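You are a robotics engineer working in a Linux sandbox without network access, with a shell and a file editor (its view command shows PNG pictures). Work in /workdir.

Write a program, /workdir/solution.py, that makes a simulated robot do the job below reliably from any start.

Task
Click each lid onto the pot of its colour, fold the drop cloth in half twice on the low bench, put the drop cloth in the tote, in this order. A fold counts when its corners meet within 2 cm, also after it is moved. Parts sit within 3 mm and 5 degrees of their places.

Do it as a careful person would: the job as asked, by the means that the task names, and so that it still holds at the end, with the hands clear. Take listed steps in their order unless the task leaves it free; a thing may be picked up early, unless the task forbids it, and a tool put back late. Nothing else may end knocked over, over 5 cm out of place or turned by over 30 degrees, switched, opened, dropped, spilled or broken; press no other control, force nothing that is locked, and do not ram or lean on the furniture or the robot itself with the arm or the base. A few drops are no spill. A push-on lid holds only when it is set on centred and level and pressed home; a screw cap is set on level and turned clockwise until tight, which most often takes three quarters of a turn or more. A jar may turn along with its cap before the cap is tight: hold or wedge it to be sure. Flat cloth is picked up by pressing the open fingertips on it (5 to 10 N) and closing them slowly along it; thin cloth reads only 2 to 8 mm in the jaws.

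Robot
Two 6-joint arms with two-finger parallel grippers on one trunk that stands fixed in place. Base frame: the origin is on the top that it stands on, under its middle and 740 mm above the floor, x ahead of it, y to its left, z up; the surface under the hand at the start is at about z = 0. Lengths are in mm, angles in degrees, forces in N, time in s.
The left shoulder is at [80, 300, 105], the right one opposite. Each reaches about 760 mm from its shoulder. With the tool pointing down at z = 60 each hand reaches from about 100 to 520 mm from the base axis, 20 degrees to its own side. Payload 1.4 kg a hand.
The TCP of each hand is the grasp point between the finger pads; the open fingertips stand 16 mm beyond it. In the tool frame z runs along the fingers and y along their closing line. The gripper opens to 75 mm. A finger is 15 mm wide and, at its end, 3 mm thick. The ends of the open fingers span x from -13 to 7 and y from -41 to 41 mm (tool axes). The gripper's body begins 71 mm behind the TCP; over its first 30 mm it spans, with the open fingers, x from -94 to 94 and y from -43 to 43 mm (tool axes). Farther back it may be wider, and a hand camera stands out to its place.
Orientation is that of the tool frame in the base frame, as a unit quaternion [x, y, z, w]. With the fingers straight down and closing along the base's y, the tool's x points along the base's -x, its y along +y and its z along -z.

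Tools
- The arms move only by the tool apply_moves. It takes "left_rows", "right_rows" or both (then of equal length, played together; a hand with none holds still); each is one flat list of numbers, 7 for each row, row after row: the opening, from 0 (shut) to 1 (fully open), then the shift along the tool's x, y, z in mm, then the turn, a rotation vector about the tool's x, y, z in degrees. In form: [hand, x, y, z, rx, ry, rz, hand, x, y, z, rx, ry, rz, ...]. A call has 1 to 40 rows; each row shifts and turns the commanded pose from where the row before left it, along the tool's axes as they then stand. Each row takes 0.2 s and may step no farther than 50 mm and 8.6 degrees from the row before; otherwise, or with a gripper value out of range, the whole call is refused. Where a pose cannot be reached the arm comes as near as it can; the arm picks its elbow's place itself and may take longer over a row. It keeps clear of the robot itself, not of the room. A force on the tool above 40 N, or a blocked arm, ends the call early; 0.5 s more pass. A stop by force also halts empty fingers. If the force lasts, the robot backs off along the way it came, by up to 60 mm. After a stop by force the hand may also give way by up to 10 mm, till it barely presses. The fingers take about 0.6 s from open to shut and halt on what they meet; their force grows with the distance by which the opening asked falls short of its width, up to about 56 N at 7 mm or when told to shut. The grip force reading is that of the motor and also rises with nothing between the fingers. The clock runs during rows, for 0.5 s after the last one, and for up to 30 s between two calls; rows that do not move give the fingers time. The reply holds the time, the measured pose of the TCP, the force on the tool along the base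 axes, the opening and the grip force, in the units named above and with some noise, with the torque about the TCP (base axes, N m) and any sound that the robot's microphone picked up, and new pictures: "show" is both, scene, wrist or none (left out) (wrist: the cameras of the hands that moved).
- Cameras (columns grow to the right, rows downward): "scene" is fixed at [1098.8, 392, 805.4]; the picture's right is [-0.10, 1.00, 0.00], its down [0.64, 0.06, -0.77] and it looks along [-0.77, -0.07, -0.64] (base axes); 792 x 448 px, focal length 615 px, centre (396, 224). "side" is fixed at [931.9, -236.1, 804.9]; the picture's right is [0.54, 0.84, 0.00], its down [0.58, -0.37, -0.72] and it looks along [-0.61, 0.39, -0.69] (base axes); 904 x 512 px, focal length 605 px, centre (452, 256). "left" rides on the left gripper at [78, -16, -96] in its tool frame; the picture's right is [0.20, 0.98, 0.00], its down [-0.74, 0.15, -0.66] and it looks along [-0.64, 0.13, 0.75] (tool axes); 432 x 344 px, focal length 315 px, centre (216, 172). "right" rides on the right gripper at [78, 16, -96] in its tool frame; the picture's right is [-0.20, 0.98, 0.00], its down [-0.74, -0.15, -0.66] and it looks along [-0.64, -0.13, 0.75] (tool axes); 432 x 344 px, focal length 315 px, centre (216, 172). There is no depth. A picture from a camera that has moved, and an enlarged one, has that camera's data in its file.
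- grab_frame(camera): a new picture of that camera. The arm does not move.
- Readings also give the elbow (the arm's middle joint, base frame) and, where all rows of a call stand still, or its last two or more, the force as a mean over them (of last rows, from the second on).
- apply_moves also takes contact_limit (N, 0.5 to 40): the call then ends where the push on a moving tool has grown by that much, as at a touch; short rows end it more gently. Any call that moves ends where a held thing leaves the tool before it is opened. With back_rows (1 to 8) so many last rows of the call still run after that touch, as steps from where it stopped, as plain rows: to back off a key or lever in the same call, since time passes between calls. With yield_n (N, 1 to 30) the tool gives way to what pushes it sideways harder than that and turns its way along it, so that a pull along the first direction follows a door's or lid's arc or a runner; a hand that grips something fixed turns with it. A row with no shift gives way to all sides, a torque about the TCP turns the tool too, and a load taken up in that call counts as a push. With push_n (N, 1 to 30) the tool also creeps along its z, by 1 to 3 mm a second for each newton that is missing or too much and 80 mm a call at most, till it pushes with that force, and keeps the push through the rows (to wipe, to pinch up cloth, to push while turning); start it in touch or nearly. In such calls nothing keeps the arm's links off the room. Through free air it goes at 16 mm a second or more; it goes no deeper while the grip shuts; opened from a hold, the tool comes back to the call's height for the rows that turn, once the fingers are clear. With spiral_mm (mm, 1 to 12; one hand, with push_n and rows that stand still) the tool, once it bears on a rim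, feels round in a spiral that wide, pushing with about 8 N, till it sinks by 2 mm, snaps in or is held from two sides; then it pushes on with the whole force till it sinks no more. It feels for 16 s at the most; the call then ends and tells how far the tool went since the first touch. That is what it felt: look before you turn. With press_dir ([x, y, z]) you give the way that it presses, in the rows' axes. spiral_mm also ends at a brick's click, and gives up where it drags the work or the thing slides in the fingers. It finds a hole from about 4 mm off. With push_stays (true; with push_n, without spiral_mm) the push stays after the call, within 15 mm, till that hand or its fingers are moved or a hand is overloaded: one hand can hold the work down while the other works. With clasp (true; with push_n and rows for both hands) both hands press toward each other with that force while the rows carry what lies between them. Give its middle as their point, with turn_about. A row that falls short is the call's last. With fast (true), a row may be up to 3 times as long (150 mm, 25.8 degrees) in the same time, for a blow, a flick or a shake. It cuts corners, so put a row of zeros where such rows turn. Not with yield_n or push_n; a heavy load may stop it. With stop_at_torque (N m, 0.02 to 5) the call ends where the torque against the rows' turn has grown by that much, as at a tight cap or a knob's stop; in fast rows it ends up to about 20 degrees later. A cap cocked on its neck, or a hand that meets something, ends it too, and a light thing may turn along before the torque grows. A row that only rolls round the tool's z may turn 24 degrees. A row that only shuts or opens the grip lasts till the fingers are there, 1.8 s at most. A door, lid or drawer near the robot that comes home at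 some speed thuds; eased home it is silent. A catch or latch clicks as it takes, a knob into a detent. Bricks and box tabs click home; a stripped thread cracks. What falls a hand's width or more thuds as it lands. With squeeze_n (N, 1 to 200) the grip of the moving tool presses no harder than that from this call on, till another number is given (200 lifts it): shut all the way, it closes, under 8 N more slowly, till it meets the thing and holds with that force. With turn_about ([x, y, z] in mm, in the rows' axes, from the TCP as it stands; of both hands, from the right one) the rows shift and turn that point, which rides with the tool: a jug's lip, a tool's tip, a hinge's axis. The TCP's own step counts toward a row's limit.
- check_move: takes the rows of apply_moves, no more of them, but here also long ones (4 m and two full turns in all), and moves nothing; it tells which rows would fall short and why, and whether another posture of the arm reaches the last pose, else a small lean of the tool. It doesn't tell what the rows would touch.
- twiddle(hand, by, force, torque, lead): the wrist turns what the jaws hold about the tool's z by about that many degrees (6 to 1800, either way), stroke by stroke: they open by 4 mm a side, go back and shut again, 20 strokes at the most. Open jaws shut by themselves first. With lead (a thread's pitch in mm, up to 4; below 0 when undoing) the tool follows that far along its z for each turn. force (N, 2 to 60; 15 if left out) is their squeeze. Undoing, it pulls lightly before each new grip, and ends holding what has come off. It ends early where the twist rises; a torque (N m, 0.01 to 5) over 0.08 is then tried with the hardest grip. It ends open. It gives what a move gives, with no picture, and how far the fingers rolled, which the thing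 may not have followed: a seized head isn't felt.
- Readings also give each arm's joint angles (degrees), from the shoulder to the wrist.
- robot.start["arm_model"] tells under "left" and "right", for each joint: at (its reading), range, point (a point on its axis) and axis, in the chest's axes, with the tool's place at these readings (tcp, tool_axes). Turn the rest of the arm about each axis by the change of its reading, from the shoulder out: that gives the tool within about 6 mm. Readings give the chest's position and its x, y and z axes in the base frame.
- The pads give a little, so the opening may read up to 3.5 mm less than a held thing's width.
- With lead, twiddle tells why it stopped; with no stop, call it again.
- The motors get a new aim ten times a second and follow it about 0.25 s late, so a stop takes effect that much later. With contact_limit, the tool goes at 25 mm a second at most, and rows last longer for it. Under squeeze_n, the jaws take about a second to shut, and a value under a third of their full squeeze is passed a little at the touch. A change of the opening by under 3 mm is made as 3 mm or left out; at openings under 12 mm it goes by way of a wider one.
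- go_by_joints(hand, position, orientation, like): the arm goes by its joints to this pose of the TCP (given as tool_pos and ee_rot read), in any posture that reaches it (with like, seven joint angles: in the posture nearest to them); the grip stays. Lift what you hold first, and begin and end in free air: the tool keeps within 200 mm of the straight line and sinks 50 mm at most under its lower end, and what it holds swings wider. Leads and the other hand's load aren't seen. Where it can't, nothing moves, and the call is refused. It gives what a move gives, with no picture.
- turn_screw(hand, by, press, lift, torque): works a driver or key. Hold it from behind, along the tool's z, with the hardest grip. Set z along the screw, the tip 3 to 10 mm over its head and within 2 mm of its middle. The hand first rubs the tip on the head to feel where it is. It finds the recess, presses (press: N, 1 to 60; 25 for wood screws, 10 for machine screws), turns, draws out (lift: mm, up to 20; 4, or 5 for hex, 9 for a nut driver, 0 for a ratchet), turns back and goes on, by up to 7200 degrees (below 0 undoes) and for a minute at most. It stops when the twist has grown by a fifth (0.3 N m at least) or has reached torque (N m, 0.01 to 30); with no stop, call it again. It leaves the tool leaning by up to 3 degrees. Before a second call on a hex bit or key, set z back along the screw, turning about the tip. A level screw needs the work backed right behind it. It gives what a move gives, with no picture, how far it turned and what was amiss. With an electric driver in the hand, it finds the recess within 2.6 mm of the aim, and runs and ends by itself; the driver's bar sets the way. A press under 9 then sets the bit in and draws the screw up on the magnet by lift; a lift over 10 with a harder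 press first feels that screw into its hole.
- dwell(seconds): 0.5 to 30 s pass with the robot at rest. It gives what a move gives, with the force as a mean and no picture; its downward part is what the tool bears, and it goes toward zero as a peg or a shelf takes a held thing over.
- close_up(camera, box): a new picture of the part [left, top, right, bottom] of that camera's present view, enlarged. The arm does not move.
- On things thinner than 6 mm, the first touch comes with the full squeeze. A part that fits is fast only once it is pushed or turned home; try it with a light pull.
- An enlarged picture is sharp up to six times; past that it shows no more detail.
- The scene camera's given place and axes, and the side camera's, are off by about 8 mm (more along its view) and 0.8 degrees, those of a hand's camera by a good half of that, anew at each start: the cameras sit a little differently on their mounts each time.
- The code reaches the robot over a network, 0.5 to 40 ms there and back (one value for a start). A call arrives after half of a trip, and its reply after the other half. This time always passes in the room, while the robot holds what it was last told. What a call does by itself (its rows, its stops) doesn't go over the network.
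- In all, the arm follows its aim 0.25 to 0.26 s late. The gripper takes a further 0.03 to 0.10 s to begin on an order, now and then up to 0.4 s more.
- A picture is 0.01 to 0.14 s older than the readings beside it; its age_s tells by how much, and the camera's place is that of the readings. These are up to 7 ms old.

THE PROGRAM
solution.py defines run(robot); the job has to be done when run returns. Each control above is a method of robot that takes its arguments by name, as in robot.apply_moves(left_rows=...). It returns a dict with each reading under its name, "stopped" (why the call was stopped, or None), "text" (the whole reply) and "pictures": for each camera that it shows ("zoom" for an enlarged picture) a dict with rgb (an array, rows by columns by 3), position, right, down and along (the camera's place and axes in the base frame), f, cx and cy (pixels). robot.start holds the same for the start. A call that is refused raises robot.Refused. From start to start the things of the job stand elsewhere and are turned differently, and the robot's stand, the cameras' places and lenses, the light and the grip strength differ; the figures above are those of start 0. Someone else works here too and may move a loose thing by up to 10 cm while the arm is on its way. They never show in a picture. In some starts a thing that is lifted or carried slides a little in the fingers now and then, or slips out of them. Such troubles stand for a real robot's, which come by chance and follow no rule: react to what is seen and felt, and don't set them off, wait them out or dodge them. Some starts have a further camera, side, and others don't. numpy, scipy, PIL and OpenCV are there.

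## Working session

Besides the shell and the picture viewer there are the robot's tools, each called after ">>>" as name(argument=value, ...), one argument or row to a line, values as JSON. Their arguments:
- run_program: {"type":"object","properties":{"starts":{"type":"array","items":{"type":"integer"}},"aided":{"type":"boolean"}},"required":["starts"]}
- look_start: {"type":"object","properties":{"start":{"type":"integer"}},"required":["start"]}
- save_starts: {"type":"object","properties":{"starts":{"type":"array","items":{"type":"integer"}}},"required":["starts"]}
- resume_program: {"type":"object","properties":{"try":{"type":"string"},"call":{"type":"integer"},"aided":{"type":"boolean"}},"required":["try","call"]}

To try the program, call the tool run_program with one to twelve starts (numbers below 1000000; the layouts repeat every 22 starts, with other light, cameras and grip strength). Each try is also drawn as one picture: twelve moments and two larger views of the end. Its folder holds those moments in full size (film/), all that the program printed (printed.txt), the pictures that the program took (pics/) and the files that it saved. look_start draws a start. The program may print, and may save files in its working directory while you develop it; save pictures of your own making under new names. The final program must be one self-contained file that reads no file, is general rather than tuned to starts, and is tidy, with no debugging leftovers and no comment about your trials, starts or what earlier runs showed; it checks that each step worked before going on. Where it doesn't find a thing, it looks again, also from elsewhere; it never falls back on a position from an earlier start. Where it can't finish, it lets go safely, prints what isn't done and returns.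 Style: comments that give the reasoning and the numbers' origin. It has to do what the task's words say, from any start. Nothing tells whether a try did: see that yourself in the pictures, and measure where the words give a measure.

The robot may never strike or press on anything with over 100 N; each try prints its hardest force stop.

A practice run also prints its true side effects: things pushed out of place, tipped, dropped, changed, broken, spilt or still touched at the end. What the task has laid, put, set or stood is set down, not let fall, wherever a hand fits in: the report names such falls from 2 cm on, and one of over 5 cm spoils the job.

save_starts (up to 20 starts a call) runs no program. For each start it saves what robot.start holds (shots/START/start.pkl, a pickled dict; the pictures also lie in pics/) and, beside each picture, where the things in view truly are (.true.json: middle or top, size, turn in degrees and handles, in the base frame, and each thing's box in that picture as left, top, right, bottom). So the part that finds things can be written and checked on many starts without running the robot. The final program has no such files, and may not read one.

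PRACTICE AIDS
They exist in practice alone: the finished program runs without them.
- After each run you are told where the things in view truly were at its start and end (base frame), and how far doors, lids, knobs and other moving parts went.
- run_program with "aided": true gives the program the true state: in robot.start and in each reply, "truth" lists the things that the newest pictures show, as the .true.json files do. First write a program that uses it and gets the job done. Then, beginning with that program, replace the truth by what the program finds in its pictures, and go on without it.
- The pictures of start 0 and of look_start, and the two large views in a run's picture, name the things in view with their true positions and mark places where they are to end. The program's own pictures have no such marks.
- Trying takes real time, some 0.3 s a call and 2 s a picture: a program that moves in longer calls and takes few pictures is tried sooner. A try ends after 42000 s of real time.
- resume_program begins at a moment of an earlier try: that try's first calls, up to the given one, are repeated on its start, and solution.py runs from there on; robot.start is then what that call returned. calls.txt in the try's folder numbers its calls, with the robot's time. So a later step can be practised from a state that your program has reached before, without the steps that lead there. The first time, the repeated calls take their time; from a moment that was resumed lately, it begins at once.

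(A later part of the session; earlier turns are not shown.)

View /workdir/view/a.png

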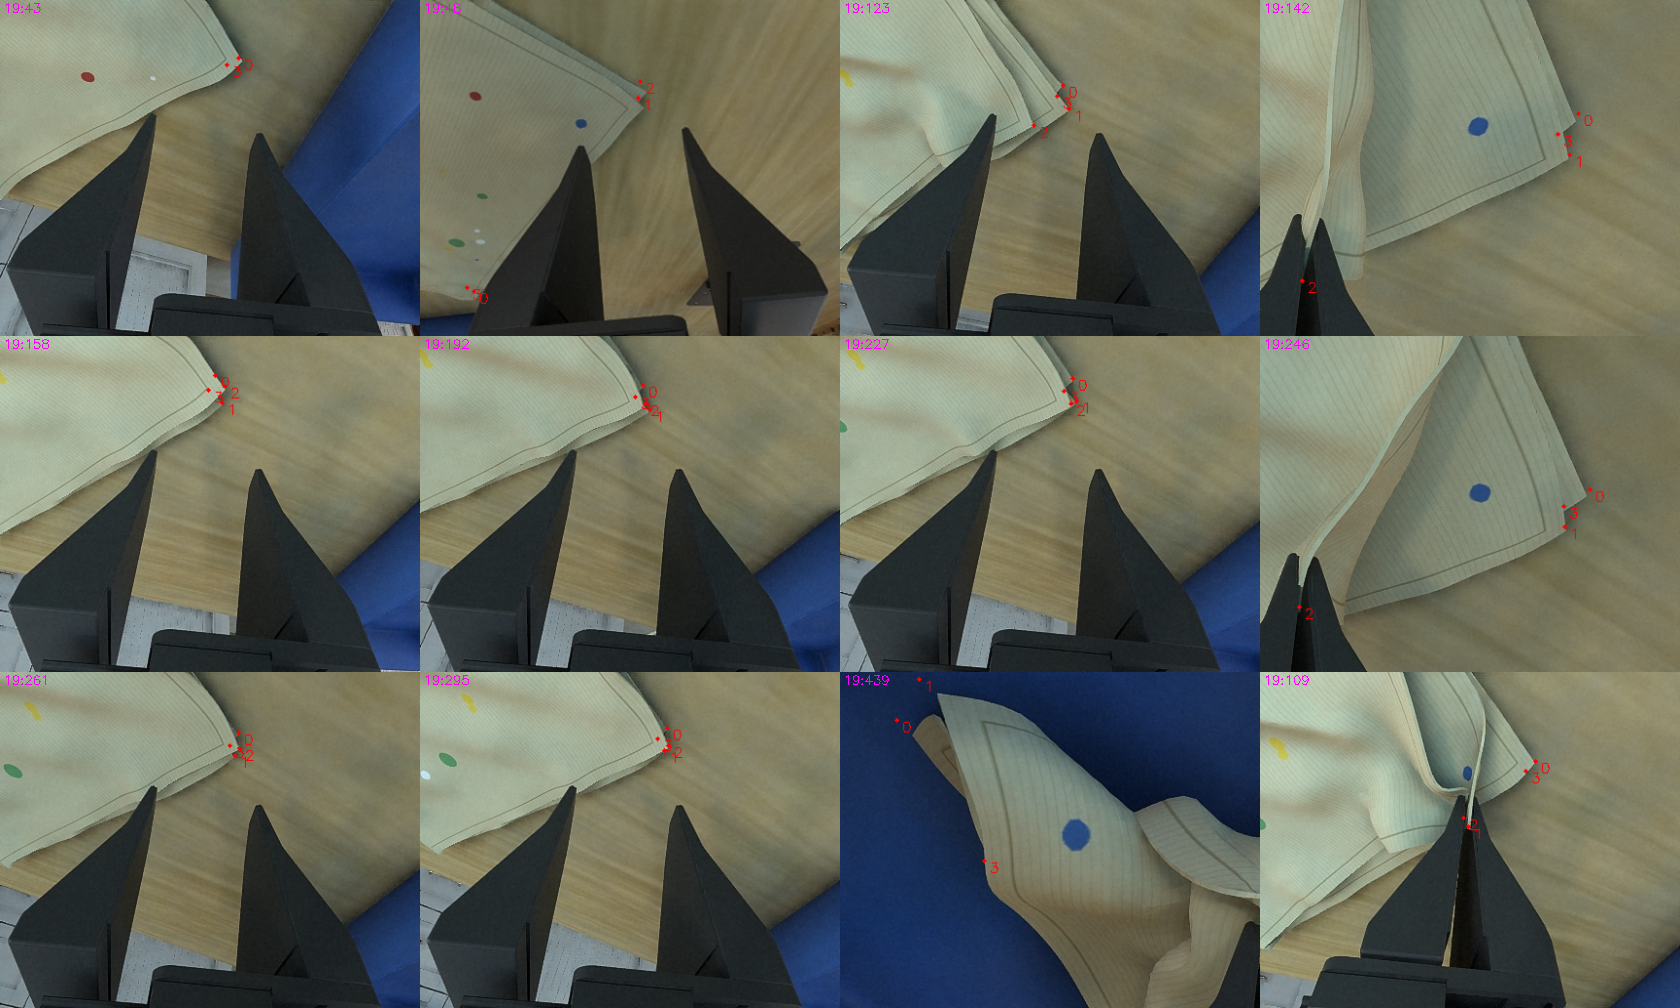

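```bash
cd /workdir; grep -n "def keep" -A12 dev/devtools.py | cut -c1-260; PYTHONPATH=. python3 - <<'E'
from sub import *
sub('g_chart.py','''    def top_corner(self, outline):''','''    def tips(self, outline):
        """The ways from a stack's apex to its outermost points, right and left. A layer that
        juts out has its corner there."""
        cloth = cv2.morphologyEx((self.cloth > 0.5).astype(np.uint8), cv2.MORPH_OPEN, self.disc(1.5))
        offsets = at_height(self.places - outline.place, 0)
        labels = cv2.connectedComponents(cloth * (norm(offsets) < 45))[1]
        offsets = offsets[labels == np.bincount(labels[labels > 0], minlength=1).argmax()]
        return offsets[(offsets @ along(outline.inward + np.array([-28, 28]) * DEG).T).argmin(0)]

    def top_corner(self, outline):''')
E
python3 build.py exp/util.py; cd dev; cat > tp.py <<'E'
"""tp.py cols W RUN..: tips and top in the measured views"""
from kept import *
from lib import *
import re,os
lib.note=lambda *a:None
ims=[];W=int(sys.argv[2])
for r in sys.argv[3:]:
  for d in sorted(glob.glob('/workdir/runs/%s*'%r)):
    pat=os.path.basename(d)
    L=open(d+'/notes.txt').read().split('\n');calls={}
    for i,l in enumerate(L):
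        if '# measured' in l or '# under' in l:
            st=[x for x in L[max(0,i-4):i] if ': stack ' in x]
            if st:
                m=re.search(r'Corner\(\[ *([-\d.]+) +([-\d.]+) *\] in (-?\d+)',st[-1]);calls[int(l.split(':')[0])]=(Corner(np.array([float(m[1]),float(m[2]),1]),float(m[3])*DEG),any('stowed' in x for x in L[:i]),'under' in l)
    if not calls: continue
    for s in shots(pat):
        if s.call in calls and s.name.split(':')[0]==pat.replace('_start','/'):
            c,blue,und=calls[s.call];near=s.corners[norm(s.corners-c.place)<70];n=len(near)
            ch=Chart(s,c.place,110,lambda p:np.full(p.shape[:-1],99.),0.5,(5.4 if und else 9.8 if n>2 else 4.4)+4*blue,blue)
            t=ch.tips(c);top=ch.top_corner(c);k=np.vstack([t]+([top] if top is not None else []))
            true=norm((near[:,None]-near)[...,:2]).max() if n else -1
            print(s.name,'U' if und else ' ',n,'true %.0f'%true,'tips %.0f'%norm(t[0]-t[1]),'vis %.0f'%norm(k[:,None]-k).max(),'old',None if top is None else round(norm(top)))
            h=45;P=c.place+15*along(c.inward)+np.dstack([*np.meshgrid(np.linspace(-h,h,W),np.linspace(-h,h,W),indexing='ij'),np.zeros((W,W))])@turn(2,c.inward).T;P[...,2]=ch.places[0,0,2]
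            im=np.dstack([s.sample(s.rgb[...,j].astype(np.float32),P) for j in range(3)]).astype(np.uint8).copy()
            px=lambda o:tuple(int(x) for x in (((o@turn(2,c.inward))[:2]-[15,0]+h)*W/2/h)[::-1])
            for o in t: cv2.circle(im,px(o),4,(0,255,0),1)
            if top is not None: cv2.circle(im,px(top),4,(255,0,0),1)
            cv2.circle(im,px(np.zeros(3)),2,(0,0,255),-1)
            ims.append(label(im,s.name+' %.0f'%true))
print(len(ims));sheet(ims[:48],int(sys.argv[1]),'/workdir/view/a.png')
E
python3 tp.py 8 210 103_start6 104 108 109 111 112 | paste - - | cut -c1-150
```

```text
54:def keep(m, shot, tag=''):
55-    if os.path.basename(os.getcwd()) == 'dev' or not m.robot.truth: return
56-    t = [t for t in m.robot.truth if t['name'] == 'drop cloth']
57-    d = dict(rgb=shot.rgb, place=shot.place, axes=shot.axes, f=shot.f, centre=shot.centre, hidden=np.packbits(shot.hidden > 0), hand=isinstance(shot, HandShot), tag=tag, call=CALLS[0],
58-             corners=np.array(t[0]['own_corners']) if t else None, middle=t[0]['centre'] if t else None)
59-    pickle.dump(d, open('kept.pkl', 'ab'))
103/6:878   2 true 9 tips 2 vis 5 old 2	103/6:882   2 true 17 tips 22 vis 22 old 19
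103/6:979   4 true 19 tips 2 vis 7 old 9	103/6:1034   4 true 13 tips 84 vis 84 old 22
104/0:675   2 true 7 tips 1 vis 4 old 1	104/0:679   2 true 29 tips 30 vis 36 old 12
104/17:735   2 true 32 tips 44 vis 61 old 51	104/17:749   2 true 36 tips 7 vis 59 old 65
104/17:753   2 true 32 tips 2 vis 21 old 23	104/20:640   2 true 32 tips 10 vis 10 old 3
104/20:644   2 true 25 tips 5 vis 22 old 21	104/20:978   2 true 9 tips 12 vis 12 old 3
104/20:982   2 true 26 tips 2 vis 23 old 26	104/20:996   2 true 27 tips 28 vis 28 old 13
104/24:548   2 true 13 tips 3 vis 4 old 3	104/24:552   2 true 27 tips 3 vis 27 old 28
104/24:566   2 true 21 tips 3 vis 18 old 19	104/27:553   2 true 20 tips 20 vis 20 old 9
104/27:557   2 true 18 tips 1 vis 16 old 16	104/27:662   3 true 28 tips 30 vis 30 old 18
104/27:676   3 true 29 tips 30 vis 30 old 19	104/27:718   3 true 42 tips 24 vis 37 old 33
104/27:732   3 true 40 tips 24 vis 37 old 31	104/29:461   2 true 6 tips 2 vis 3 old 2
104/29:465   2 true 9 tips 4 vis 30 old 32	104/29:479   2 true 3 tips 2 vis 4 old 4
104/29:602   3 true 29 tips 2 vis 23 old 23	104/29:616   3 true 29 tips 1 vis 23 old 23
104/40:472   2 true 4 tips 12 vis 12 old 2	104/40:476   2 true 9 tips 2 vis 8 old 10
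104/40:593   4 true 39 tips 32 vis 32 old 24	104/40:607   4 true 38 tips 33 vis 33 old 25
104/40:649   4 true 42 tips 28 vis 28 old 34	104/8:700   2 true 27 tips 29 vis 29 old 17
104/9:1029   2 true 8 tips 1 vis 5 old 2	104/9:1033   2 true 18 tips 6 vis 10 old 14
108/19:47   2 true 8 tips 3 vis 6 old 2	108/19:52   2 true 10 tips 2 vis 8 old 7
108/19:145   2 true 6 tips 2 vis 3 old 1	108/19:150   2 true 10 tips 3 vis 8 old 8
108/19:243   4 true 10 tips 3 vis 6 old 9	109/19:47   2 true 9 tips 3 vis 6 old 4
109/19:52   2 true 8 tips 3 vis 7 old 6	111/19:44   2 true 12 tips 3 vis 5 old 2
111/19:49   2 true 7 tips 9 vis 9 old 3	112/19:47   2 true 9 tips 3 vis 5 old 2
112/19:52   2 true 8 tips 2 vis 7 old 6	112/19:127   4 true 27 tips 17 vis 26 old 22
112/19:142 U 3 true 17 tips 16 vis 19 old 3	112/19:162   4 true 16 tips 3 vis 5 old 4
112/19:177 U 3 true 16 tips 17 vis 19 old 2	112/19:196   4 true 16 tips 13 vis 16 old 3
112/19:211 U 3 true 13 tips 16 vis 18 old 5	112/19:231   4 true 13 tips 11 vis 11 old 4
112/19:246 U 3 true 15 tips 18 vis 18 old 7	112/19:265   4 true 14 tips 2 vis 5 old 4
112/19:280 U 3 true 13 tips 22 vis 22 old 2	112/19:299   4 true 13 tips 8 vis 10 old 3
112/19:399   4 true 58 tips 31 vis 51 old 25	112/19:439 U 3 true 48 tips 14 vis 41 old 44
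112/19:459   3 true 56 tips 2 vis 39 old 43	112/19:475 U 0 true -1 tips 220 vis 220 old None
112/19:494   3 true 52 tips 3 vis 38 old 42	112/19:511 U 1 true 0 tips 58 vis 58 old None
112/19:530   4 true 78 tips 40 vis 40 old 2	65
```

View /workdir/view/a.png

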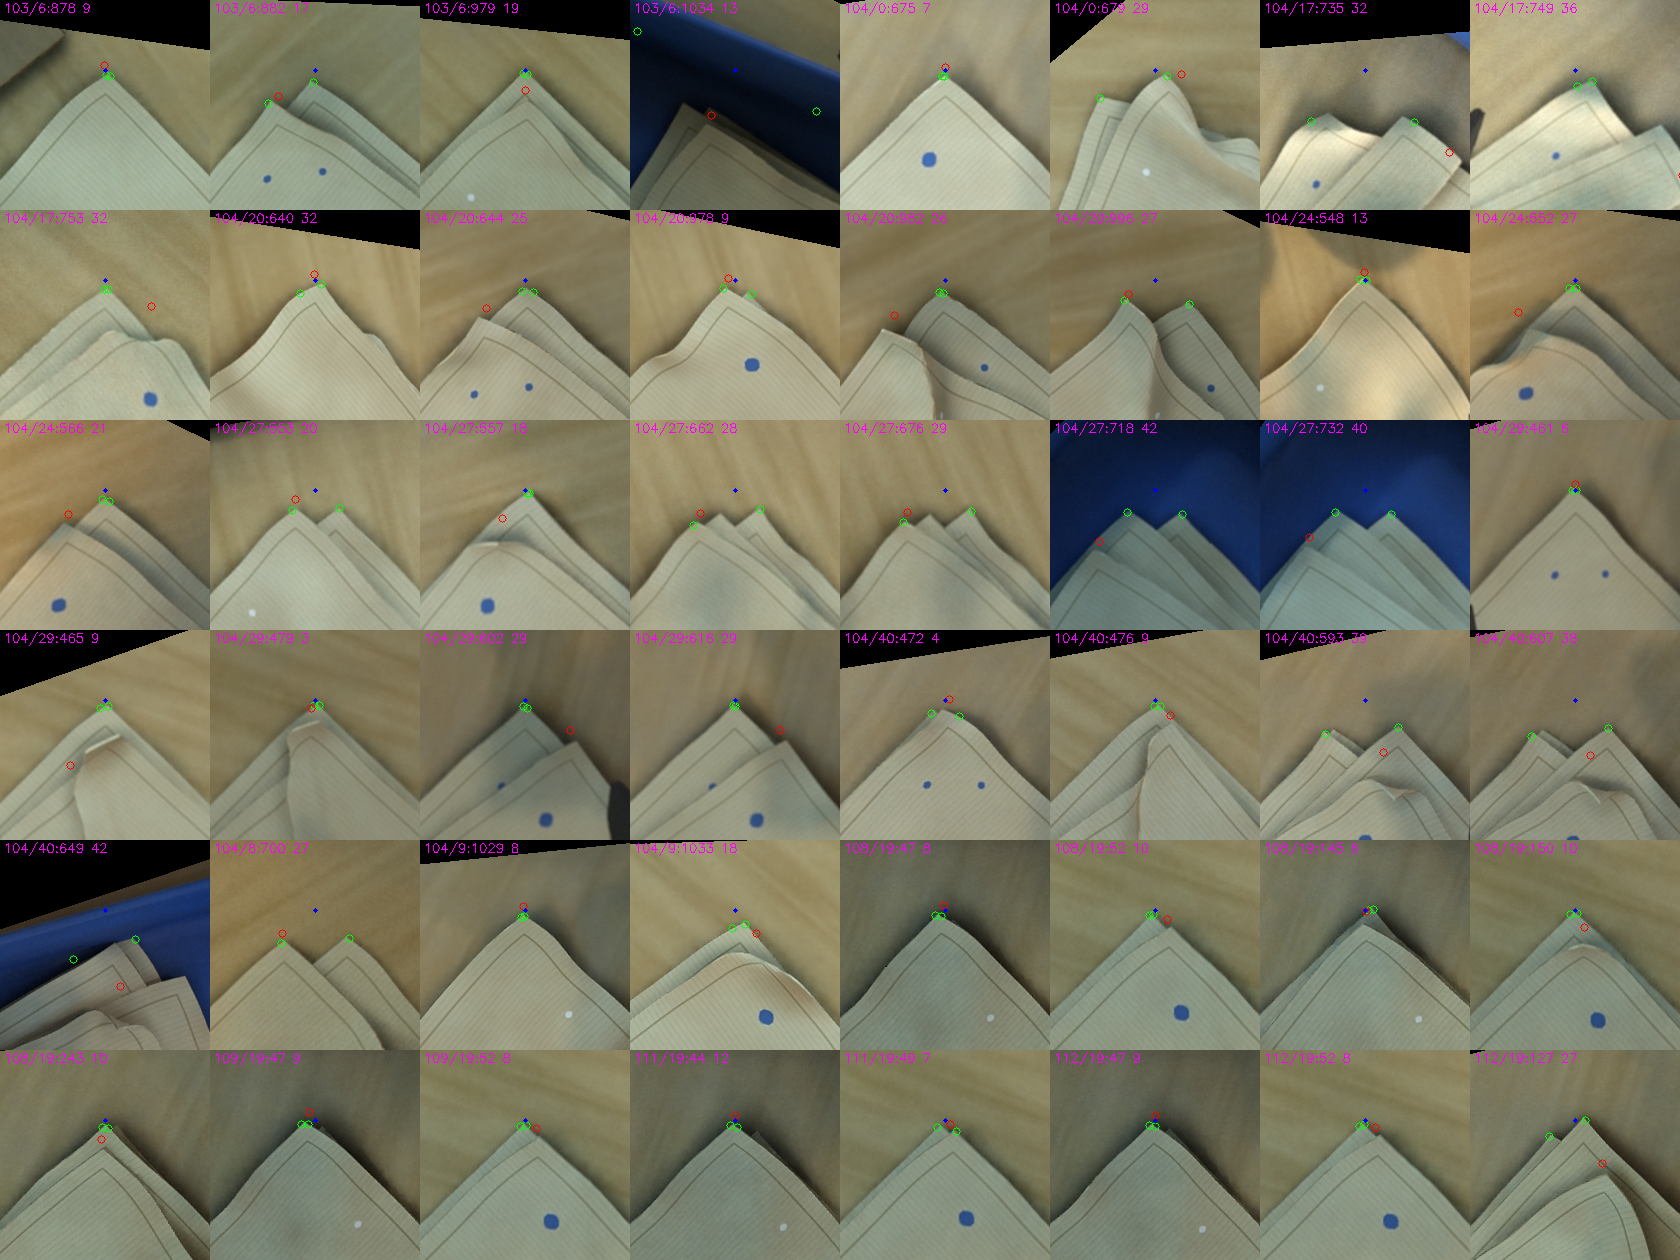

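```bash
cd /workdir; PYTHONPATH=. python3 - <<'E'
from sub import *
sub('g_chart.py','''        self.pale = blue - 0.75 * red
        self.pale -= self.level_of_wood()
        if on_blue:
            self.pale = 0.25 * (1 - shot.sample(shot.scores["blue"], self.places))
''','''        self.pale = blue - 0.75 * red
        self.pale -= self.level_of_wood()
        if on_blue:
            # Even in deep shade the tote is over twice as blue as it is red.
            self.pale = np.clip(0.11 + 0.4 * (0.7 - blue + red), 0, 0.25)
''')
E
python3 build.py exp/util.py; cd dev; sed -i 's/t=ch.tips(c);top/c=ch.stack(c,30) or c;t=ch.tips(c);top/' tp.py; python3 tp.py 8 210 103_start6 104_start27 104_start40 100 099 098 097 112 | paste - - | cut -c1-150
cat > tq.py <<'E'
"""tq.py RUN..: top corner in the close view, against the truth"""
from kept import *
from lib import *
import re,os
lib.note=lambda *a:None
for r in sys.argv[1:]:
  for d in sorted(glob.glob('/workdir/runs/%s*'%r)):
    pat=os.path.basename(d)
    L=open(d+'/notes.txt').read().split('\n');calls={}
    for i,l in enumerate(L):
        if '# over' in l and not any('stowed' in x for x in L[:i]):
            st=[x for x in L[max(0,i-4):i] if ': stack ' in x]
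            m=re.search(r'Corner\(\[ *([-\d.]+) +([-\d.]+) *\] in (-?\d+).*expected \[ *([-\d.]+) +([-\d.]+)',st[-1]);calls[int(l.split(':')[0])]=(Corner(np.array([float(m[1]),float(m[2]),1]),float(m[3])*DEG),np.array([float(m[4]),float(m[5]),1]))
    for s in shots(pat):
        if s.call in calls:
            c,low=calls[s.call];near=s.corners[norm(s.corners-c.place)<70];n=len(near);near=near[np.argsort(near[:,2])];R=turn(2,c.inward)
            ch=Chart(s,c.place,100,lambda p:np.full(p.shape[:-1],99.),0.6,n*2.7-1)
            c=ch.stack(c,20) or c;top=ch.top_corner(c);t=ch.tips(c)
            print(s.name,n,'top err',None if top is None else ((c.place+top-near[-1])@R)[:2],'z',near[-1,2].round(),'tips-top',((c.place+t-near[-1])@R)[:,:2].round().tolist(),'lower err',((low-near[:-1].mean(0))@R)[:2])
E
python3 tq.py 108 109 111 112
```

```text
103/6:878   2 true 9 tips 2 vis 5 old 2	103/6:882   2 true 17 tips 22 vis 22 old 19
103/6:979   4 true 19 tips 2 vis 7 old 9	103/6:1034   4 true 13 tips 13 vis 13 old 12
104/27:553   2 true 20 tips 20 vis 20 old 9	104/27:557   2 true 18 tips 1 vis 15 old 15
104/27:662   3 true 28 tips 30 vis 30 old 18	104/27:676   3 true 29 tips 30 vis 30 old 19
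104/27:718   3 true 42 tips 25 vis 38 old 32	104/27:732   3 true 40 tips 25 vis 37 old 32
104/40:472   2 true 4 tips 12 vis 12 old 2	104/40:476   2 true 9 tips 2 vis 8 old 10
104/40:593   4 true 39 tips 33 vis 33 old 25	104/40:607   4 true 38 tips 33 vis 33 old 25
104/40:649   4 true 42 tips 12 vis 21 old 29	100/19:54   0 true -1 tips 6 vis 6 old None
099/19:116   0 true -1 tips 10 vis 10 old None	098/19:68   0 true -1 tips 7 vis 52 old 54
098/19:82   0 true -1 tips 9 vis 49 old 51	097/19:99   2 true 8 tips 4 vis 5 old 1
097/19:103   2 true 14 tips 18 vis 18 old 13	097/19:179   4 true 18 tips 1 vis 17 old 16
097/19:233   4 true 30 tips 22 vis 22 old 18	097/19:247   4 true 29 tips 23 vis 23 old 17
112/19:47   2 true 9 tips 3 vis 5 old 2	112/19:52   2 true 8 tips 2 vis 7 old 6
112/19:127   4 true 27 tips 17 vis 25 old 24	112/19:142 U 3 true 17 tips 16 vis 19 old 2
112/19:162   4 true 16 tips 3 vis 5 old 3	112/19:177 U 3 true 16 tips 17 vis 19 old 2
112/19:196   4 true 16 tips 13 vis 16 old 3	112/19:211 U 3 true 13 tips 16 vis 17 old 5
112/19:231   4 true 13 tips 11 vis 11 old 4	112/19:246 U 3 true 15 tips 18 vis 18 old 7
112/19:265   4 true 14 tips 2 vis 4 old 4	112/19:280 U 3 true 13 tips 16 vis 17 old 4
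112/19:299   4 true 13 tips 8 vis 10 old 3	112/19:399   4 true 58 tips 31 vis 51 old 22
112/19:439 U 3 true 48 tips 14 vis 41 old 44	112/19:459   3 true 56 tips 3 vis 39 old 43
112/19:475 U 0 true -1 tips 220 vis 220 old None	112/19:494   3 true 52 tips 2 vis 37 old 41
112/19:511 U 1 true 0 tips 58 vis 58 old None	112/19:530   4 true 78 tips 72 vis 72 old 2
44	
108/19:43 2 top err [-6.3  5.4] z 6.0 tips-top [[-0.0, 10.0], [-3.0, 3.0]] lower err [-1.6  6.8]
108/19:48 2 top err [-4.6  4.6] z 5.0 tips-top [[-0.0, 8.0], [-4.0, -6.0]] lower err [-2.7  4.4]
108/19:141 2 top err [-5.2  5.2] z 9.0 tips-top [[-3.0, 6.0], [-4.0, 3.0]] lower err [-1.8  5.2]
108/19:146 2 top err [-5.9  6.6] z 10.0 tips-top [[-9.0, 2.0], [-9.0, -2.0]] lower err [-0.8  8.1]
108/19:239 4 top err [-2.3 -1.1] z 9.0 tips-top [[-7.0, 0.0], [-8.0, -1.0]] lower err [ 9.4 -4.1]
109/19:43 2 top err [-6.4  5. ] z 7.0 tips-top [[3.0, 14.0], [-3.0, 2.0]] lower err [-2.9  5.8]
109/19:48 2 top err [-4.3  5.4] z 5.0 tips-top [[-1.0, 8.0], [-5.0, -4.0]] lower err [-0.7  3.5]
111/19:40 2 top err [-6.7  5.3] z 7.0 tips-top [[-2.0, 6.0], [-3.0, 3.0]] lower err [-2.1  4.7]
111/19:45 2 top err [-4.   4.6] z 5.0 tips-top [[-1.0, 8.0], [-1.0, -5.0]] lower err [0.2 6.8]
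112/19:43 2 top err [-5.8  4.6] z 6.0 tips-top [[-0.0, 8.0], [-3.0, 2.0]] lower err [-2.   7.2]
112/19:48 2 top err [-4.3  4.8] z 5.0 tips-top [[-1.0, 8.0], [-4.0, -6.0]] lower err [-0.1  3.2]
112/19:123 4 top err [-3.1 -1.8] z 13.0 tips-top [[-18.0, -11.0], [-12.0, -26.0]] lower err [-0.8 -6.1]
112/19:158 4 top err [-3.2  2.2] z 9.0 tips-top [[8.0, 19.0], [1.0, 0.0]] lower err [-4.7  7.2]
112/19:192 4 top err [-3.6  1.5] z 12.0 tips-top [[2.0, 5.0], [6.0, -10.0]] lower err [-5.3  8. ]
112/19:227 4 top err [-4.1  0.5] z 11.0 tips-top [[0.0, 3.0], [3.0, -13.0]] lower err [-4.5 10.4]
112/19:261 4 top err [-3.2 -4.8] z 7.0 tips-top [[1.0, -2.0], [7.0, -15.0]] lower err [-3.6 -8.8]
112/19:295 4 top err [-3.3 -0.4] z 10.0 tips-top [[2.0, 3.0], [0.0, 0.0]] lower err [-3.1  1.5]
```

View /workdir/view/a.png

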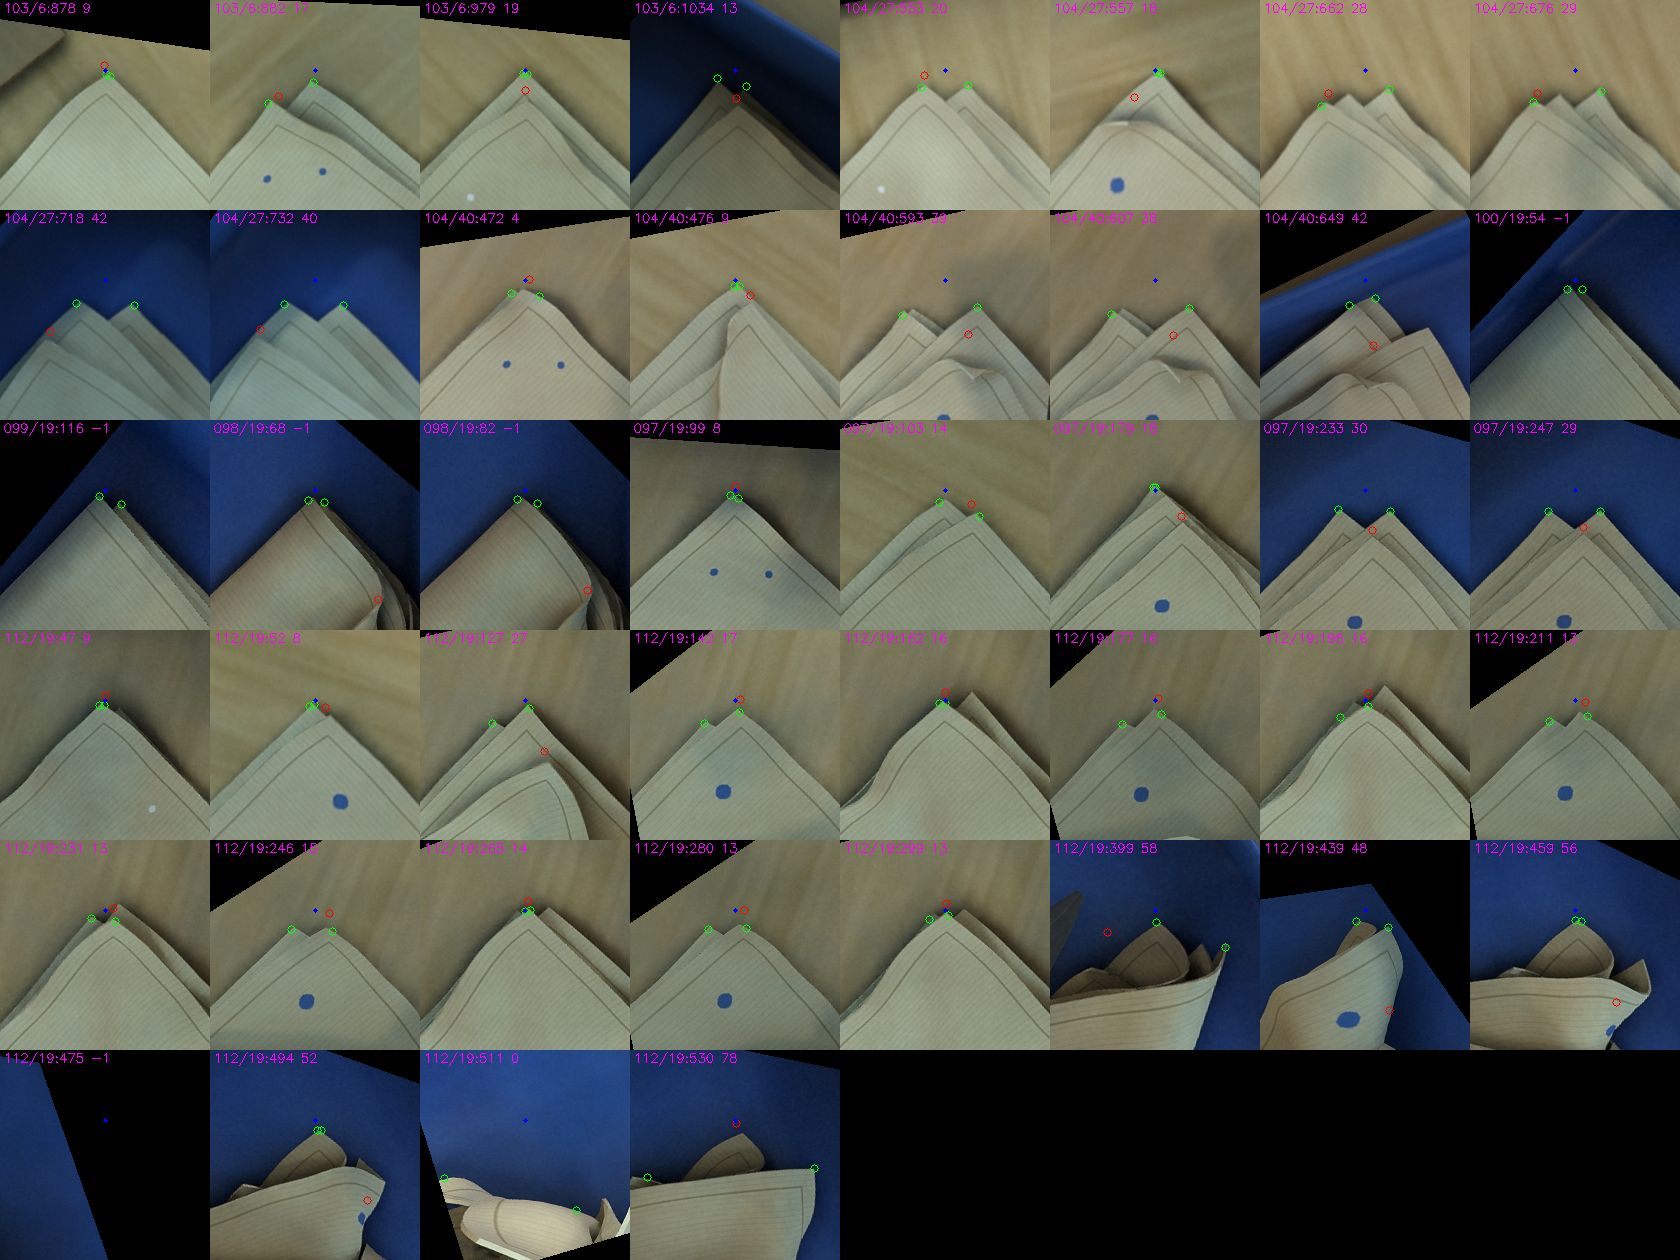

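```bash
cd /workdir; for r in 105_start19 106_start19 107_start19 108_start19 109_start19 111_start19; do echo "== $r"; grep -E "# (shut|let|placed|raised|after|patted|before|over)|LAB|behind|variant" runs/$r/notes.txt | grep -v "##" | sed 's/\.  */ /g; s/  */ /g; s/, /,/g' | cut -c1-170 | awk -F: -v r=$r '(r!="108_start19" || $1>150) && (r>"108" )' | tail -n 32; done; ls -t exp | head -8
```

```text
== 105_start19
== 106_start19
== 107_start19
== 108_start19
163: # shut left tip [27.3 5.9 -0.5] o 1.50 {1: [26,6,20],2: [6,3,0]}
165: behind 2096.9836 of 7136
165: # raised left tip [71.6 9.2 29.2] o 1.50 {2: [3,2,0]}
178: # shut left tip [30.8 0.7 0.2] o 2.20 {1: [29,5,21],2: [30,0,4]}
180: behind 37.19794 of 6686
180: # raised left tip [76.2 2.4 31.1] o 2.20 {}
193: # shut right tip [24.4 -0.5 2.3] o 2.20 {}
227: # placed left tip [15.1 0.3 9.4] o 1.90 {0: [-7,5,3],1: [15,0,31],2: [16,4,12],3: [-10,8,0]}
231: # let left tip [11.8 -2.9 55.2] o 44.80 {0: [-6,5,4],1: [-11,2,5],2: [5,4,10],3: [-10,8,0]}
239: # over [-13.4 4.7 0 ] left tip [10.5 -2.7 48 ] o 45.10 {0: [-6,5,4],1: [-12,2,4],2: [-2,0,8],3: [-10,8,0]}
385: # shut left tip [30.3 1.7 2.6] o 3.00 {}
== 109_start19
25: # placed left tip [23.8 -3.6 8.3] o 1.50 {0: [26,1,26],3: [4,-7,0]}
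29: # placed right tip [27.1 2.1 8.1] o 1.50 {1: [29,0,21],2: [4,-6,0]}
43: # over [-6.5 -7.6 0 ] left tip [ 8.9 -2 48 ] o 45.50 {0: [0,-14,6],3: [3,-6,0]}
48: # over [-3.9 4.7 0 ] right tip [ 8.4 0.8 42.5] o 44.40 {1: [4,4,4],2: [1,-4,0]}
64: # shut right tip [22.2 3.3 5.3] o 1.90 {1: [25,-7,17],2: [-1,-10,0]}
== 111_start19
24: # placed left tip [23.9 -4 7.1] o 1.50 {0: [26,1,25],3: [3,-6,0]}
28: # placed right tip [27.1 2 8.4] o 1.50 {1: [28,0,21],2: [4,-5,0]}
40: # over [-8 -9.4 0 ] left tip [12.1 -0.2 48.2] o 45.50 {0: [-2,-16,6],3: [2,-5,0]}
45: # over [-5.2 2.4 0 ] right tip [ 7.6 0.2 42 ] o 44.80 {1: [1,0,4],2: [0,-7,0]}
62: # shut left tip [17.9 3 -0.8] o 1.90 {1: [15,9,21],2: [17,0,1]}
64: behind 1590.4324 of 6615
64: # raised left tip [62.9 3.2 31 ] o 1.90 {2: [-5,4,3]}
83: # shut left tip [19.1 3.3 -1.1] o 2.20 {1: [15,8,22],2: [18,-3,5]}
85: behind 6.9132156 of 6672
85: # raised left tip [60.1 5.6 28.7] o 2.20 {2: [59,0,35]}
_x.py
m_skim.py
m_match.py
lab_nip.py
lab_two.py
m_draw.py
lab_draw.py
i1_full.py
```

```bash
cd /workdir; grep -E ": (pressed|pinch|shut) " runs/112_start19/notes.txt | sed 's/  */ /g; s/straight.*) yaw/yaw/' | cut -c1-130 | head -48; echo; grep -E ": (pressed) |# shut|# raised" runs/110_start19/notes.txt | sed 's/  */ /g' | cut -c1-130 | head -40
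```

```text
58: pinch left Corner([214.6 38.9] in 19 angle 90 yaw -71.86 lean 10.00
62: pressed [-2.4 1.2 -2. ] [0.1, 1.2, 7.7] level 3.60
64: shut [231.3 47.9 0.1] 2.20 59.00
71: pinch right Corner([416.8 -78.9] in 113 angle 90 yaw 18.14 lean 10.00
74: pressed [-0.5 2. -0.8] [-0.2, 2.1, 10.1] level 4.11
76: shut [410. -60.4 1.3] 2.20 59.00
132: pinch left Corner([324.6 221.9] in 287 angle 90 yaw 16.72 lean 10.00
135: pressed [-2.8 -0.1 -2.4] [1.3, -0.3, 7.2] level 1.82
138: shut [344.2 188.6 1.6] 1.90 58.30
167: pinch left Corner([312.4 227.5] in 295 angle 90 yaw 22.63 lean 10.00
170: pressed [-3.5 -0.6 -2.7] [0.2, 0.3, 6.0] level -0.77
173: shut [317.2 208.6 1.8] 1.50 59.30
201: pinch left Corner([314. 228.7] in 291 angle 90 yaw 18.74 lean 10.00
204: pressed [-3.6 0.2 -3.6] [0.1, -0.1, 6.4] level -3.60
207: shut [318.9 209.8 1.3] 1.90 59.60
236: pinch left Corner([314.4 234.6] in 287 angle 90 yaw 17.40 lean 10.00
239: pressed [-4.2 0.1 -4.1] [0.6, 0.2, 6.5] level -5.94
242: shut [322.6 215.1 2.2] 1.50 59.20
270: pinch left Corner([305.5 234.9] in 294 angle 90 yaw 17.69 lean 10.00
273: pressed [-4.9 0.8 -3.2] [1.0, 0.5, 8.6] level -8.06
276: shut [310.4 218.7 0.8] 1.90 49.40
304: pinch left Corner([308.9 237.9] in 291 angle 90 yaw 18.99 lean 10.00
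307: pressed [-4.5 -0.1 -2.3] [0.2, 0.7, 8.5] level -10.68
310: shut [311.7 220.3 0.5] 0.00 45.60
315: pinch left Corner([302.9 228.4] in 298 angle 90 yaw 21.39 lean 10.00
318: pressed [-1. 0.4 -1.1] [-0.7, -0.1, 7.3] level -13.19
321: shut [310.9 213.8 0.5] 0.00 45.30
326: pinch left Corner([311.6 231.9] in 292 angle 90 yaw 28.39 lean 10.00
329: pressed [-2.8 0.6 -0.5] [0.9, -0.7, 10.6] level -15.28
332: shut [318.8 215. 1.6] 0.00 34.50
337: pinch left Corner([317.6 232.9] in 283 angle 90 yaw 22.39 lean 10.00
340: pressed [-2.6 1.3 -0.2] [0.3, -0.6, 10.5] level -17.46
343: shut [326.1 215.3 0.7] 0.00 35.80
348: pinch left Corner([313.6 226.6] in 286 angle 90 yaw 13.39 lean 10.00
351: pressed [-2.6 0.9 1.2] [-3.0, 0.3, 13.3] level -20.25
354: shut [318.6 211. 1.3] 0.00 38.80
365: pinch left Corner([453.2 -29.7] in 112 angle 90 yaw -153.26 lean 15.00
370: pressed [-0.4 1.1 -0.4] [-0.7, 2.8, 7.2] level -7.19
372: shut [447.6 -9.3 2.5] 4.10 47.00
414: pinch left Corner([485.4 510.9] in 162 angle 90 yaw 69.13 lean 5.00
418: pressed [-0.4 1.5 0.2] [1.5, 0.7, 8.1] level -0.67
422: shut [459.7 513.5 9.3] 0.00 36.70
427: pinch left Corner([475.4 511.4] in 158 angle 90 yaw 72.13 lean 10.00
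432: pressed [-3.3 2.1 -2.7] [-2.1, -0.5, 10.0] level 3.20
435: shut [445.3 517.3 8.1] 1.90 48.90
464: pinch left Corner([507.4 536.4] in 166 angle 90 yaw 84.65 lean 15.00
468: pressed [-1.7 1.9 -1.9] [-0.8, -2.3, 5.8] level 5.26
471: shut [447.7 526.3 7. ] 1.90 59.10

50: pressed [-5.1 -1.2 -5.4] [0.6, -0.7, 3.8] level -1.88
79: pressed [-2.7 0.5 -3.7] [-1.1, 0.3, 4.5] level 3.58
108: pressed [-2.1 0.4 -3.7] [0.6, -0.6, 2.3] level 3.40
123: pressed [-3.7 -2.2 -4.8] [-0.1, 0.3, 2.6] level 0.07
152: pressed [-2.9 -0.6 -4.3] [-0.3, 0.0, 7.2] level 3.44
180: pressed [-3.4 -2.6 -5.4] [0.6, 0.2, 6.4] level -0.49
210: pressed [-3.3 0.1 -3.4] [-0.9, -0.8, 3.0] level 3.62
237: pressed [-3. -1.9 -5. ] [-1.6, -0.2, 6.3] level 0.70
266: pressed [-0.1 -1.2 -5.5] [-0.2, -1.8, 7.5] level -3.48
297: pressed [1.7 1.9 2.8] [-1.5, -2.8, 4.1] level 3.08
327: pressed [-0.3 0.4 2.6] [-1.3, -1.1, 8.9] level 3.81
358: pressed [1.4 0.8 1.1] [-0.2, 1.4, 10.2] level -0.44
390: pressed [-2. 1.9 2.9] [-2.2, -3.2, 8.0] level 4.14
```

```bash
cd /workdir; grep -n "slide(" src/*.py | cut -c1-170; grep -n "def tool_axes" -A10 src/a_core.py; grep -n "def bear" -A16 src/b_motion.py; grep -n "def follow" -A48 src/b_motion.py; grep -n "def dip" -A8 src/b_motion.py; grep -n "def take_out" -A32 src/h_spread.py;  grep -n "def regroup" -A32 src/h_spread.py
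```

```text
src/b_motion.py:290:    def slide(self, arm, place, shift, force, swings=(0,), ignore=(), cloth=()):
src/e_lids.py:261:            if self.slide(arm, lid.place + Lid.HEIGHT * lid.axes[:, 2] + 0.1 * shift, shift, 5,
src/j_stow.py:85:            if self.slide(self.near, packet.origin + 3 * LAYER * UP + 30 * unit(shift), shift, 10,
77:def tool_axes(yaw, lean=0.0, swing=0.0):
78-    """The hand turned by yaw about the vertical, its tips leant ahead about the
79-    closing line and swung sideways."""
80-    return turn(2, yaw) @ turn(1, -np.asarray(lean, float)) @ turn(0, swing) @ DOWN
81-
82-
83-def grid(*axes):
84-    return [a.ravel() for a in np.meshgrid(*axes, indexing="ij")]
85-
86-
87-def shortfall(value, wanted, least):
228:    def bear(self, arm, force, rows=3):
229-        """Winds the joints' springs so that the fingertips push with just this force. A
230-        plain shift of the soft arm into the work would also drag it sideways."""
231-        rest, arm.push = arm.aim - arm.wound, force
232-        arm.wound = arm.winding(arm.q)
233-        return self.send({arm: np.linspace(arm.aim, rest + arm.wound, rows + 1)[1:]})
234-
235-    # -- free travel ----------------------------------------------------------
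236-
237-    def among(self, cloth, move):
238-        """Makes a free move that also keeps off the cloth."""
239-        self.cloth = cloth
240-        try:
241-            return move()
242-        finally:
243-            self.cloth = []
244-
148:    def follow(self, paths, speed=180.0, rest=0, ease=(2, 3)):
149-        """Plays paths of true joint angles (of equal length) together, at this speed of
150-        the TCP in mm/s, easing in and out over so many rows."""
151-        cost = 0
152-        for arm, path in paths.items():
153-            if arm.room_in_joints(path).min() < min(arm.room_in_joints(arm.q), 0) - 0.5 * DEG:
154-                raise Trouble(f"the {arm.name} arm cannot reach")
155-            place, tool = arm.forward(path)
156-            angle = norm(to_rotvec(np.swapaxes(tool[:-1], 1, 2) @ tool[1:]))
157-            angle = np.maximum(angle, np.abs(np.diff(path, axis=0)).max(1) / 1.5)
158-            cost = np.maximum(cost, np.maximum(norm(np.diff(place, axis=0)) / (0.2 * speed),
159-                                               angle / (DEG * np.clip(speed / 25, 3, 7.5))))
160-        cost = np.r_[0, np.cumsum(cost + 1e-9)]
161-        rows = np.arange(1, int(cost[-1] + sum(ease) / 2) + 1)
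162-        pace = np.minimum(1, np.minimum(rows / ease[0], rows[::-1] / ease[1]))
163-        marks = np.cumsum(pace) / pace.sum() * cost[-1]
164-        marks = np.r_[marks, [marks[-1]] * rest]
165-        return self.send({arm: self.aims_for(arm, np.stack([np.interp(marks, cost, j) for j in path.T], 1))
166-                          for arm, path in paths.items()})
167-
168-    @staticmethod
169-    def aims_for(arm, path):
170-        """The motors' aims for these true joint angles. Each joint's leads by its friction."""
171-        wanted = arm.read_angles(path)
172-        trail = arm.friction(wanted)
173-        trail[:, 0] += BACKLASH
174-        now = arm.reading - [arm.slack, 0, 0, 0, 0, 0]
175-        # What friction and pressing do not explain of the present lag is sag; it holds nearby.
176-        sag = np.clip(arm.aim - arm.reading - arm.lead - arm.wound, -1.5 * DEG, 1.5 * DEG)
177-        leads = []
178-        for step, most in zip(np.diff(np.vstack([now, wanted]), axis=0), trail):
179-            # The lead builds up over the first half degree of a joint's travel.
180-            arm.lead = np.clip(arm.lead + 4 * step, -most, most)
181-            arm.slack = np.clip(arm.slack + 4 * step[0], -BACKLASH, BACKLASH)
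182-            leads.append(arm.lead)
183-        fade = np.exp(-norm(wanted - now) / (40 * DEG))[:, None]
184-        arm.wound = arm.winding(path[-1])
185-        return np.clip(wanted + leads + sag * fade + arm.winding(path), arm.low, arm.high)
186-
187-    def wait(self, arm, rows=2):
188-        return self.send({arm: [arm.aim] * rows})
189-
190-    def set_jaws(self, openings, rows=1):
191-        """Brings the jaws of these arms to these widths in so many rows."""
192-        grips = {arm: np.linspace(arm.grip, width / JAW, rows + 1)[1:]
193-                 for arm, width in openings.items()}
194-        return self.send({arm: [arm.aim] * rows for arm in openings}, grips)
195-
196-    def straight(self, arm, place, tool=None, speed=120.0, rest=0):
348:    def take_out(self):
349-        """Lifts the cloth out of the tote, by the middle of what shows there."""
350-        arm, middle = self.stower, at_height(self.tote.place, 0)
351-        yaw, pinch = heading(middle - arm.base), Pinch(0, 60, 0, shift=LAYER * UP)
352-        self.stowed = True
353-        try:
354-            self.set_jaws({arm: JAW})
355-            shot = self.look_at(arm, middle, yaw, self.drapes(70), 380) or self.hand_shot(arm)
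356-            chart = self.chart(shot, middle, 190, 3)
357-            depth = cv2.distanceTransform((chart.cloth > 0.5).astype(np.uint8), cv2.DIST_L2, 3)
358-            if depth.max() * chart.step < 15:
359-                raise Trouble("no end of the cloth is to be had")
360-            spot = Corner(chart.places.reshape(-1, 3)[depth.argmax()], yaw)
361-            if not self.close_on(arm, spot, pinch, self.approach(arm, spot, pinch, **ANY_SCOOP)[0]):
362-                raise Trouble("the fingers missed the cloth")
363-        finally:
364-            self.stowed = False
365-        # Straight up and then a little toward the arm, the cloth does not draw the tote along.
366-        self.carry({arm: [at_height(arm.tip, 300), at_height(arm.tip - 40 * along(yaw), 500)]})
367-
368-    def find_end(self, chart, near, inward, reach):
369-        """The cloth's end that points against this heading: a flat corner, or just its tip."""
370-        places = cloth_places([chart])
371-        places = places[norm(places - near) < reach + 35]
372-        if len(places) * chart.step ** 2 < 300:
373-            return None
374-        tip = outermost(places, -along(inward))
375-        flat = [c for c in chart.corners(tip.place, 100, inward, 96 * DEG) if c.flat]
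376-        return min(flat, key=lambda corner: norm(corner.place - tip.place), default=tip)
377-
378-    def look_for_end(self, arm, expected, reach):
379-        """Follows the cloth's end with the camera, till it is in the middle of the view."""
380-        self.set_jaws({arm: JAW})
288:    def regroup(self, last):
289-        """After a setback the newer hold is kept for the next attempt, but not for many."""
290-        for arm in self.arms:
291-            if arm.opening < 0.4:
292-                arm.hold = None
293-        for arm in (arm for arm in self.by_age() if arm.hold):
294-            arm.hold.setbacks += 1
295-            if last or self.other(arm).hold or arm.hold.setbacks > 1 + arm.hold.neat:
296-                self.put_down(arm)
297-
298-    # -- the cloth as it lies ---------------------------------------------------
299-
300-    def find_cloth(self):
301-        """The places on the bench that the cloth covers."""
302-        field = square_round(self.middle, 300, 60, 0)
303-        self.among([Layer(100)], lambda: self.park(field[self.room(field) > 0]))
304-        shots = self.fixed_shots(box_corners(self.middle + 30 * UP, [300, 400, 30]))
305-        places = cloth_places([self.chart(shot, self.middle, 440, 3) for shot in shots])
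306-        centre = places.mean(0) if len(places) > 200 else self.middle
307-        radial = heading(centre - self.near.base)
308-        self.set_jaws({self.near: JAW})
309-        shots += [self.look_at(self.near, centre, radial + off * DEG, [Layer(100)], 460)
310-                  for off in (-60, 60)]
311-        return cloth_places([self.chart(shot, centre, 340, 2.5) for shot in shots if shot])
312-
313-    def ends_for(self, arm, places):
314-        """The ends of this patch of cloth that the hand can take, the best first, with their
315-        costs. A thin end that sticks out is likely a single layer close to a corner."""
316-        centre, options = places.mean(0), []
317-        for way in RING[::2]:
318-            end = outermost(places, way)
319-            place = end.place + 20 * along(end.inward)
320-            # Behind the heap an end may be only its top; the end last held has led nowhere.
```

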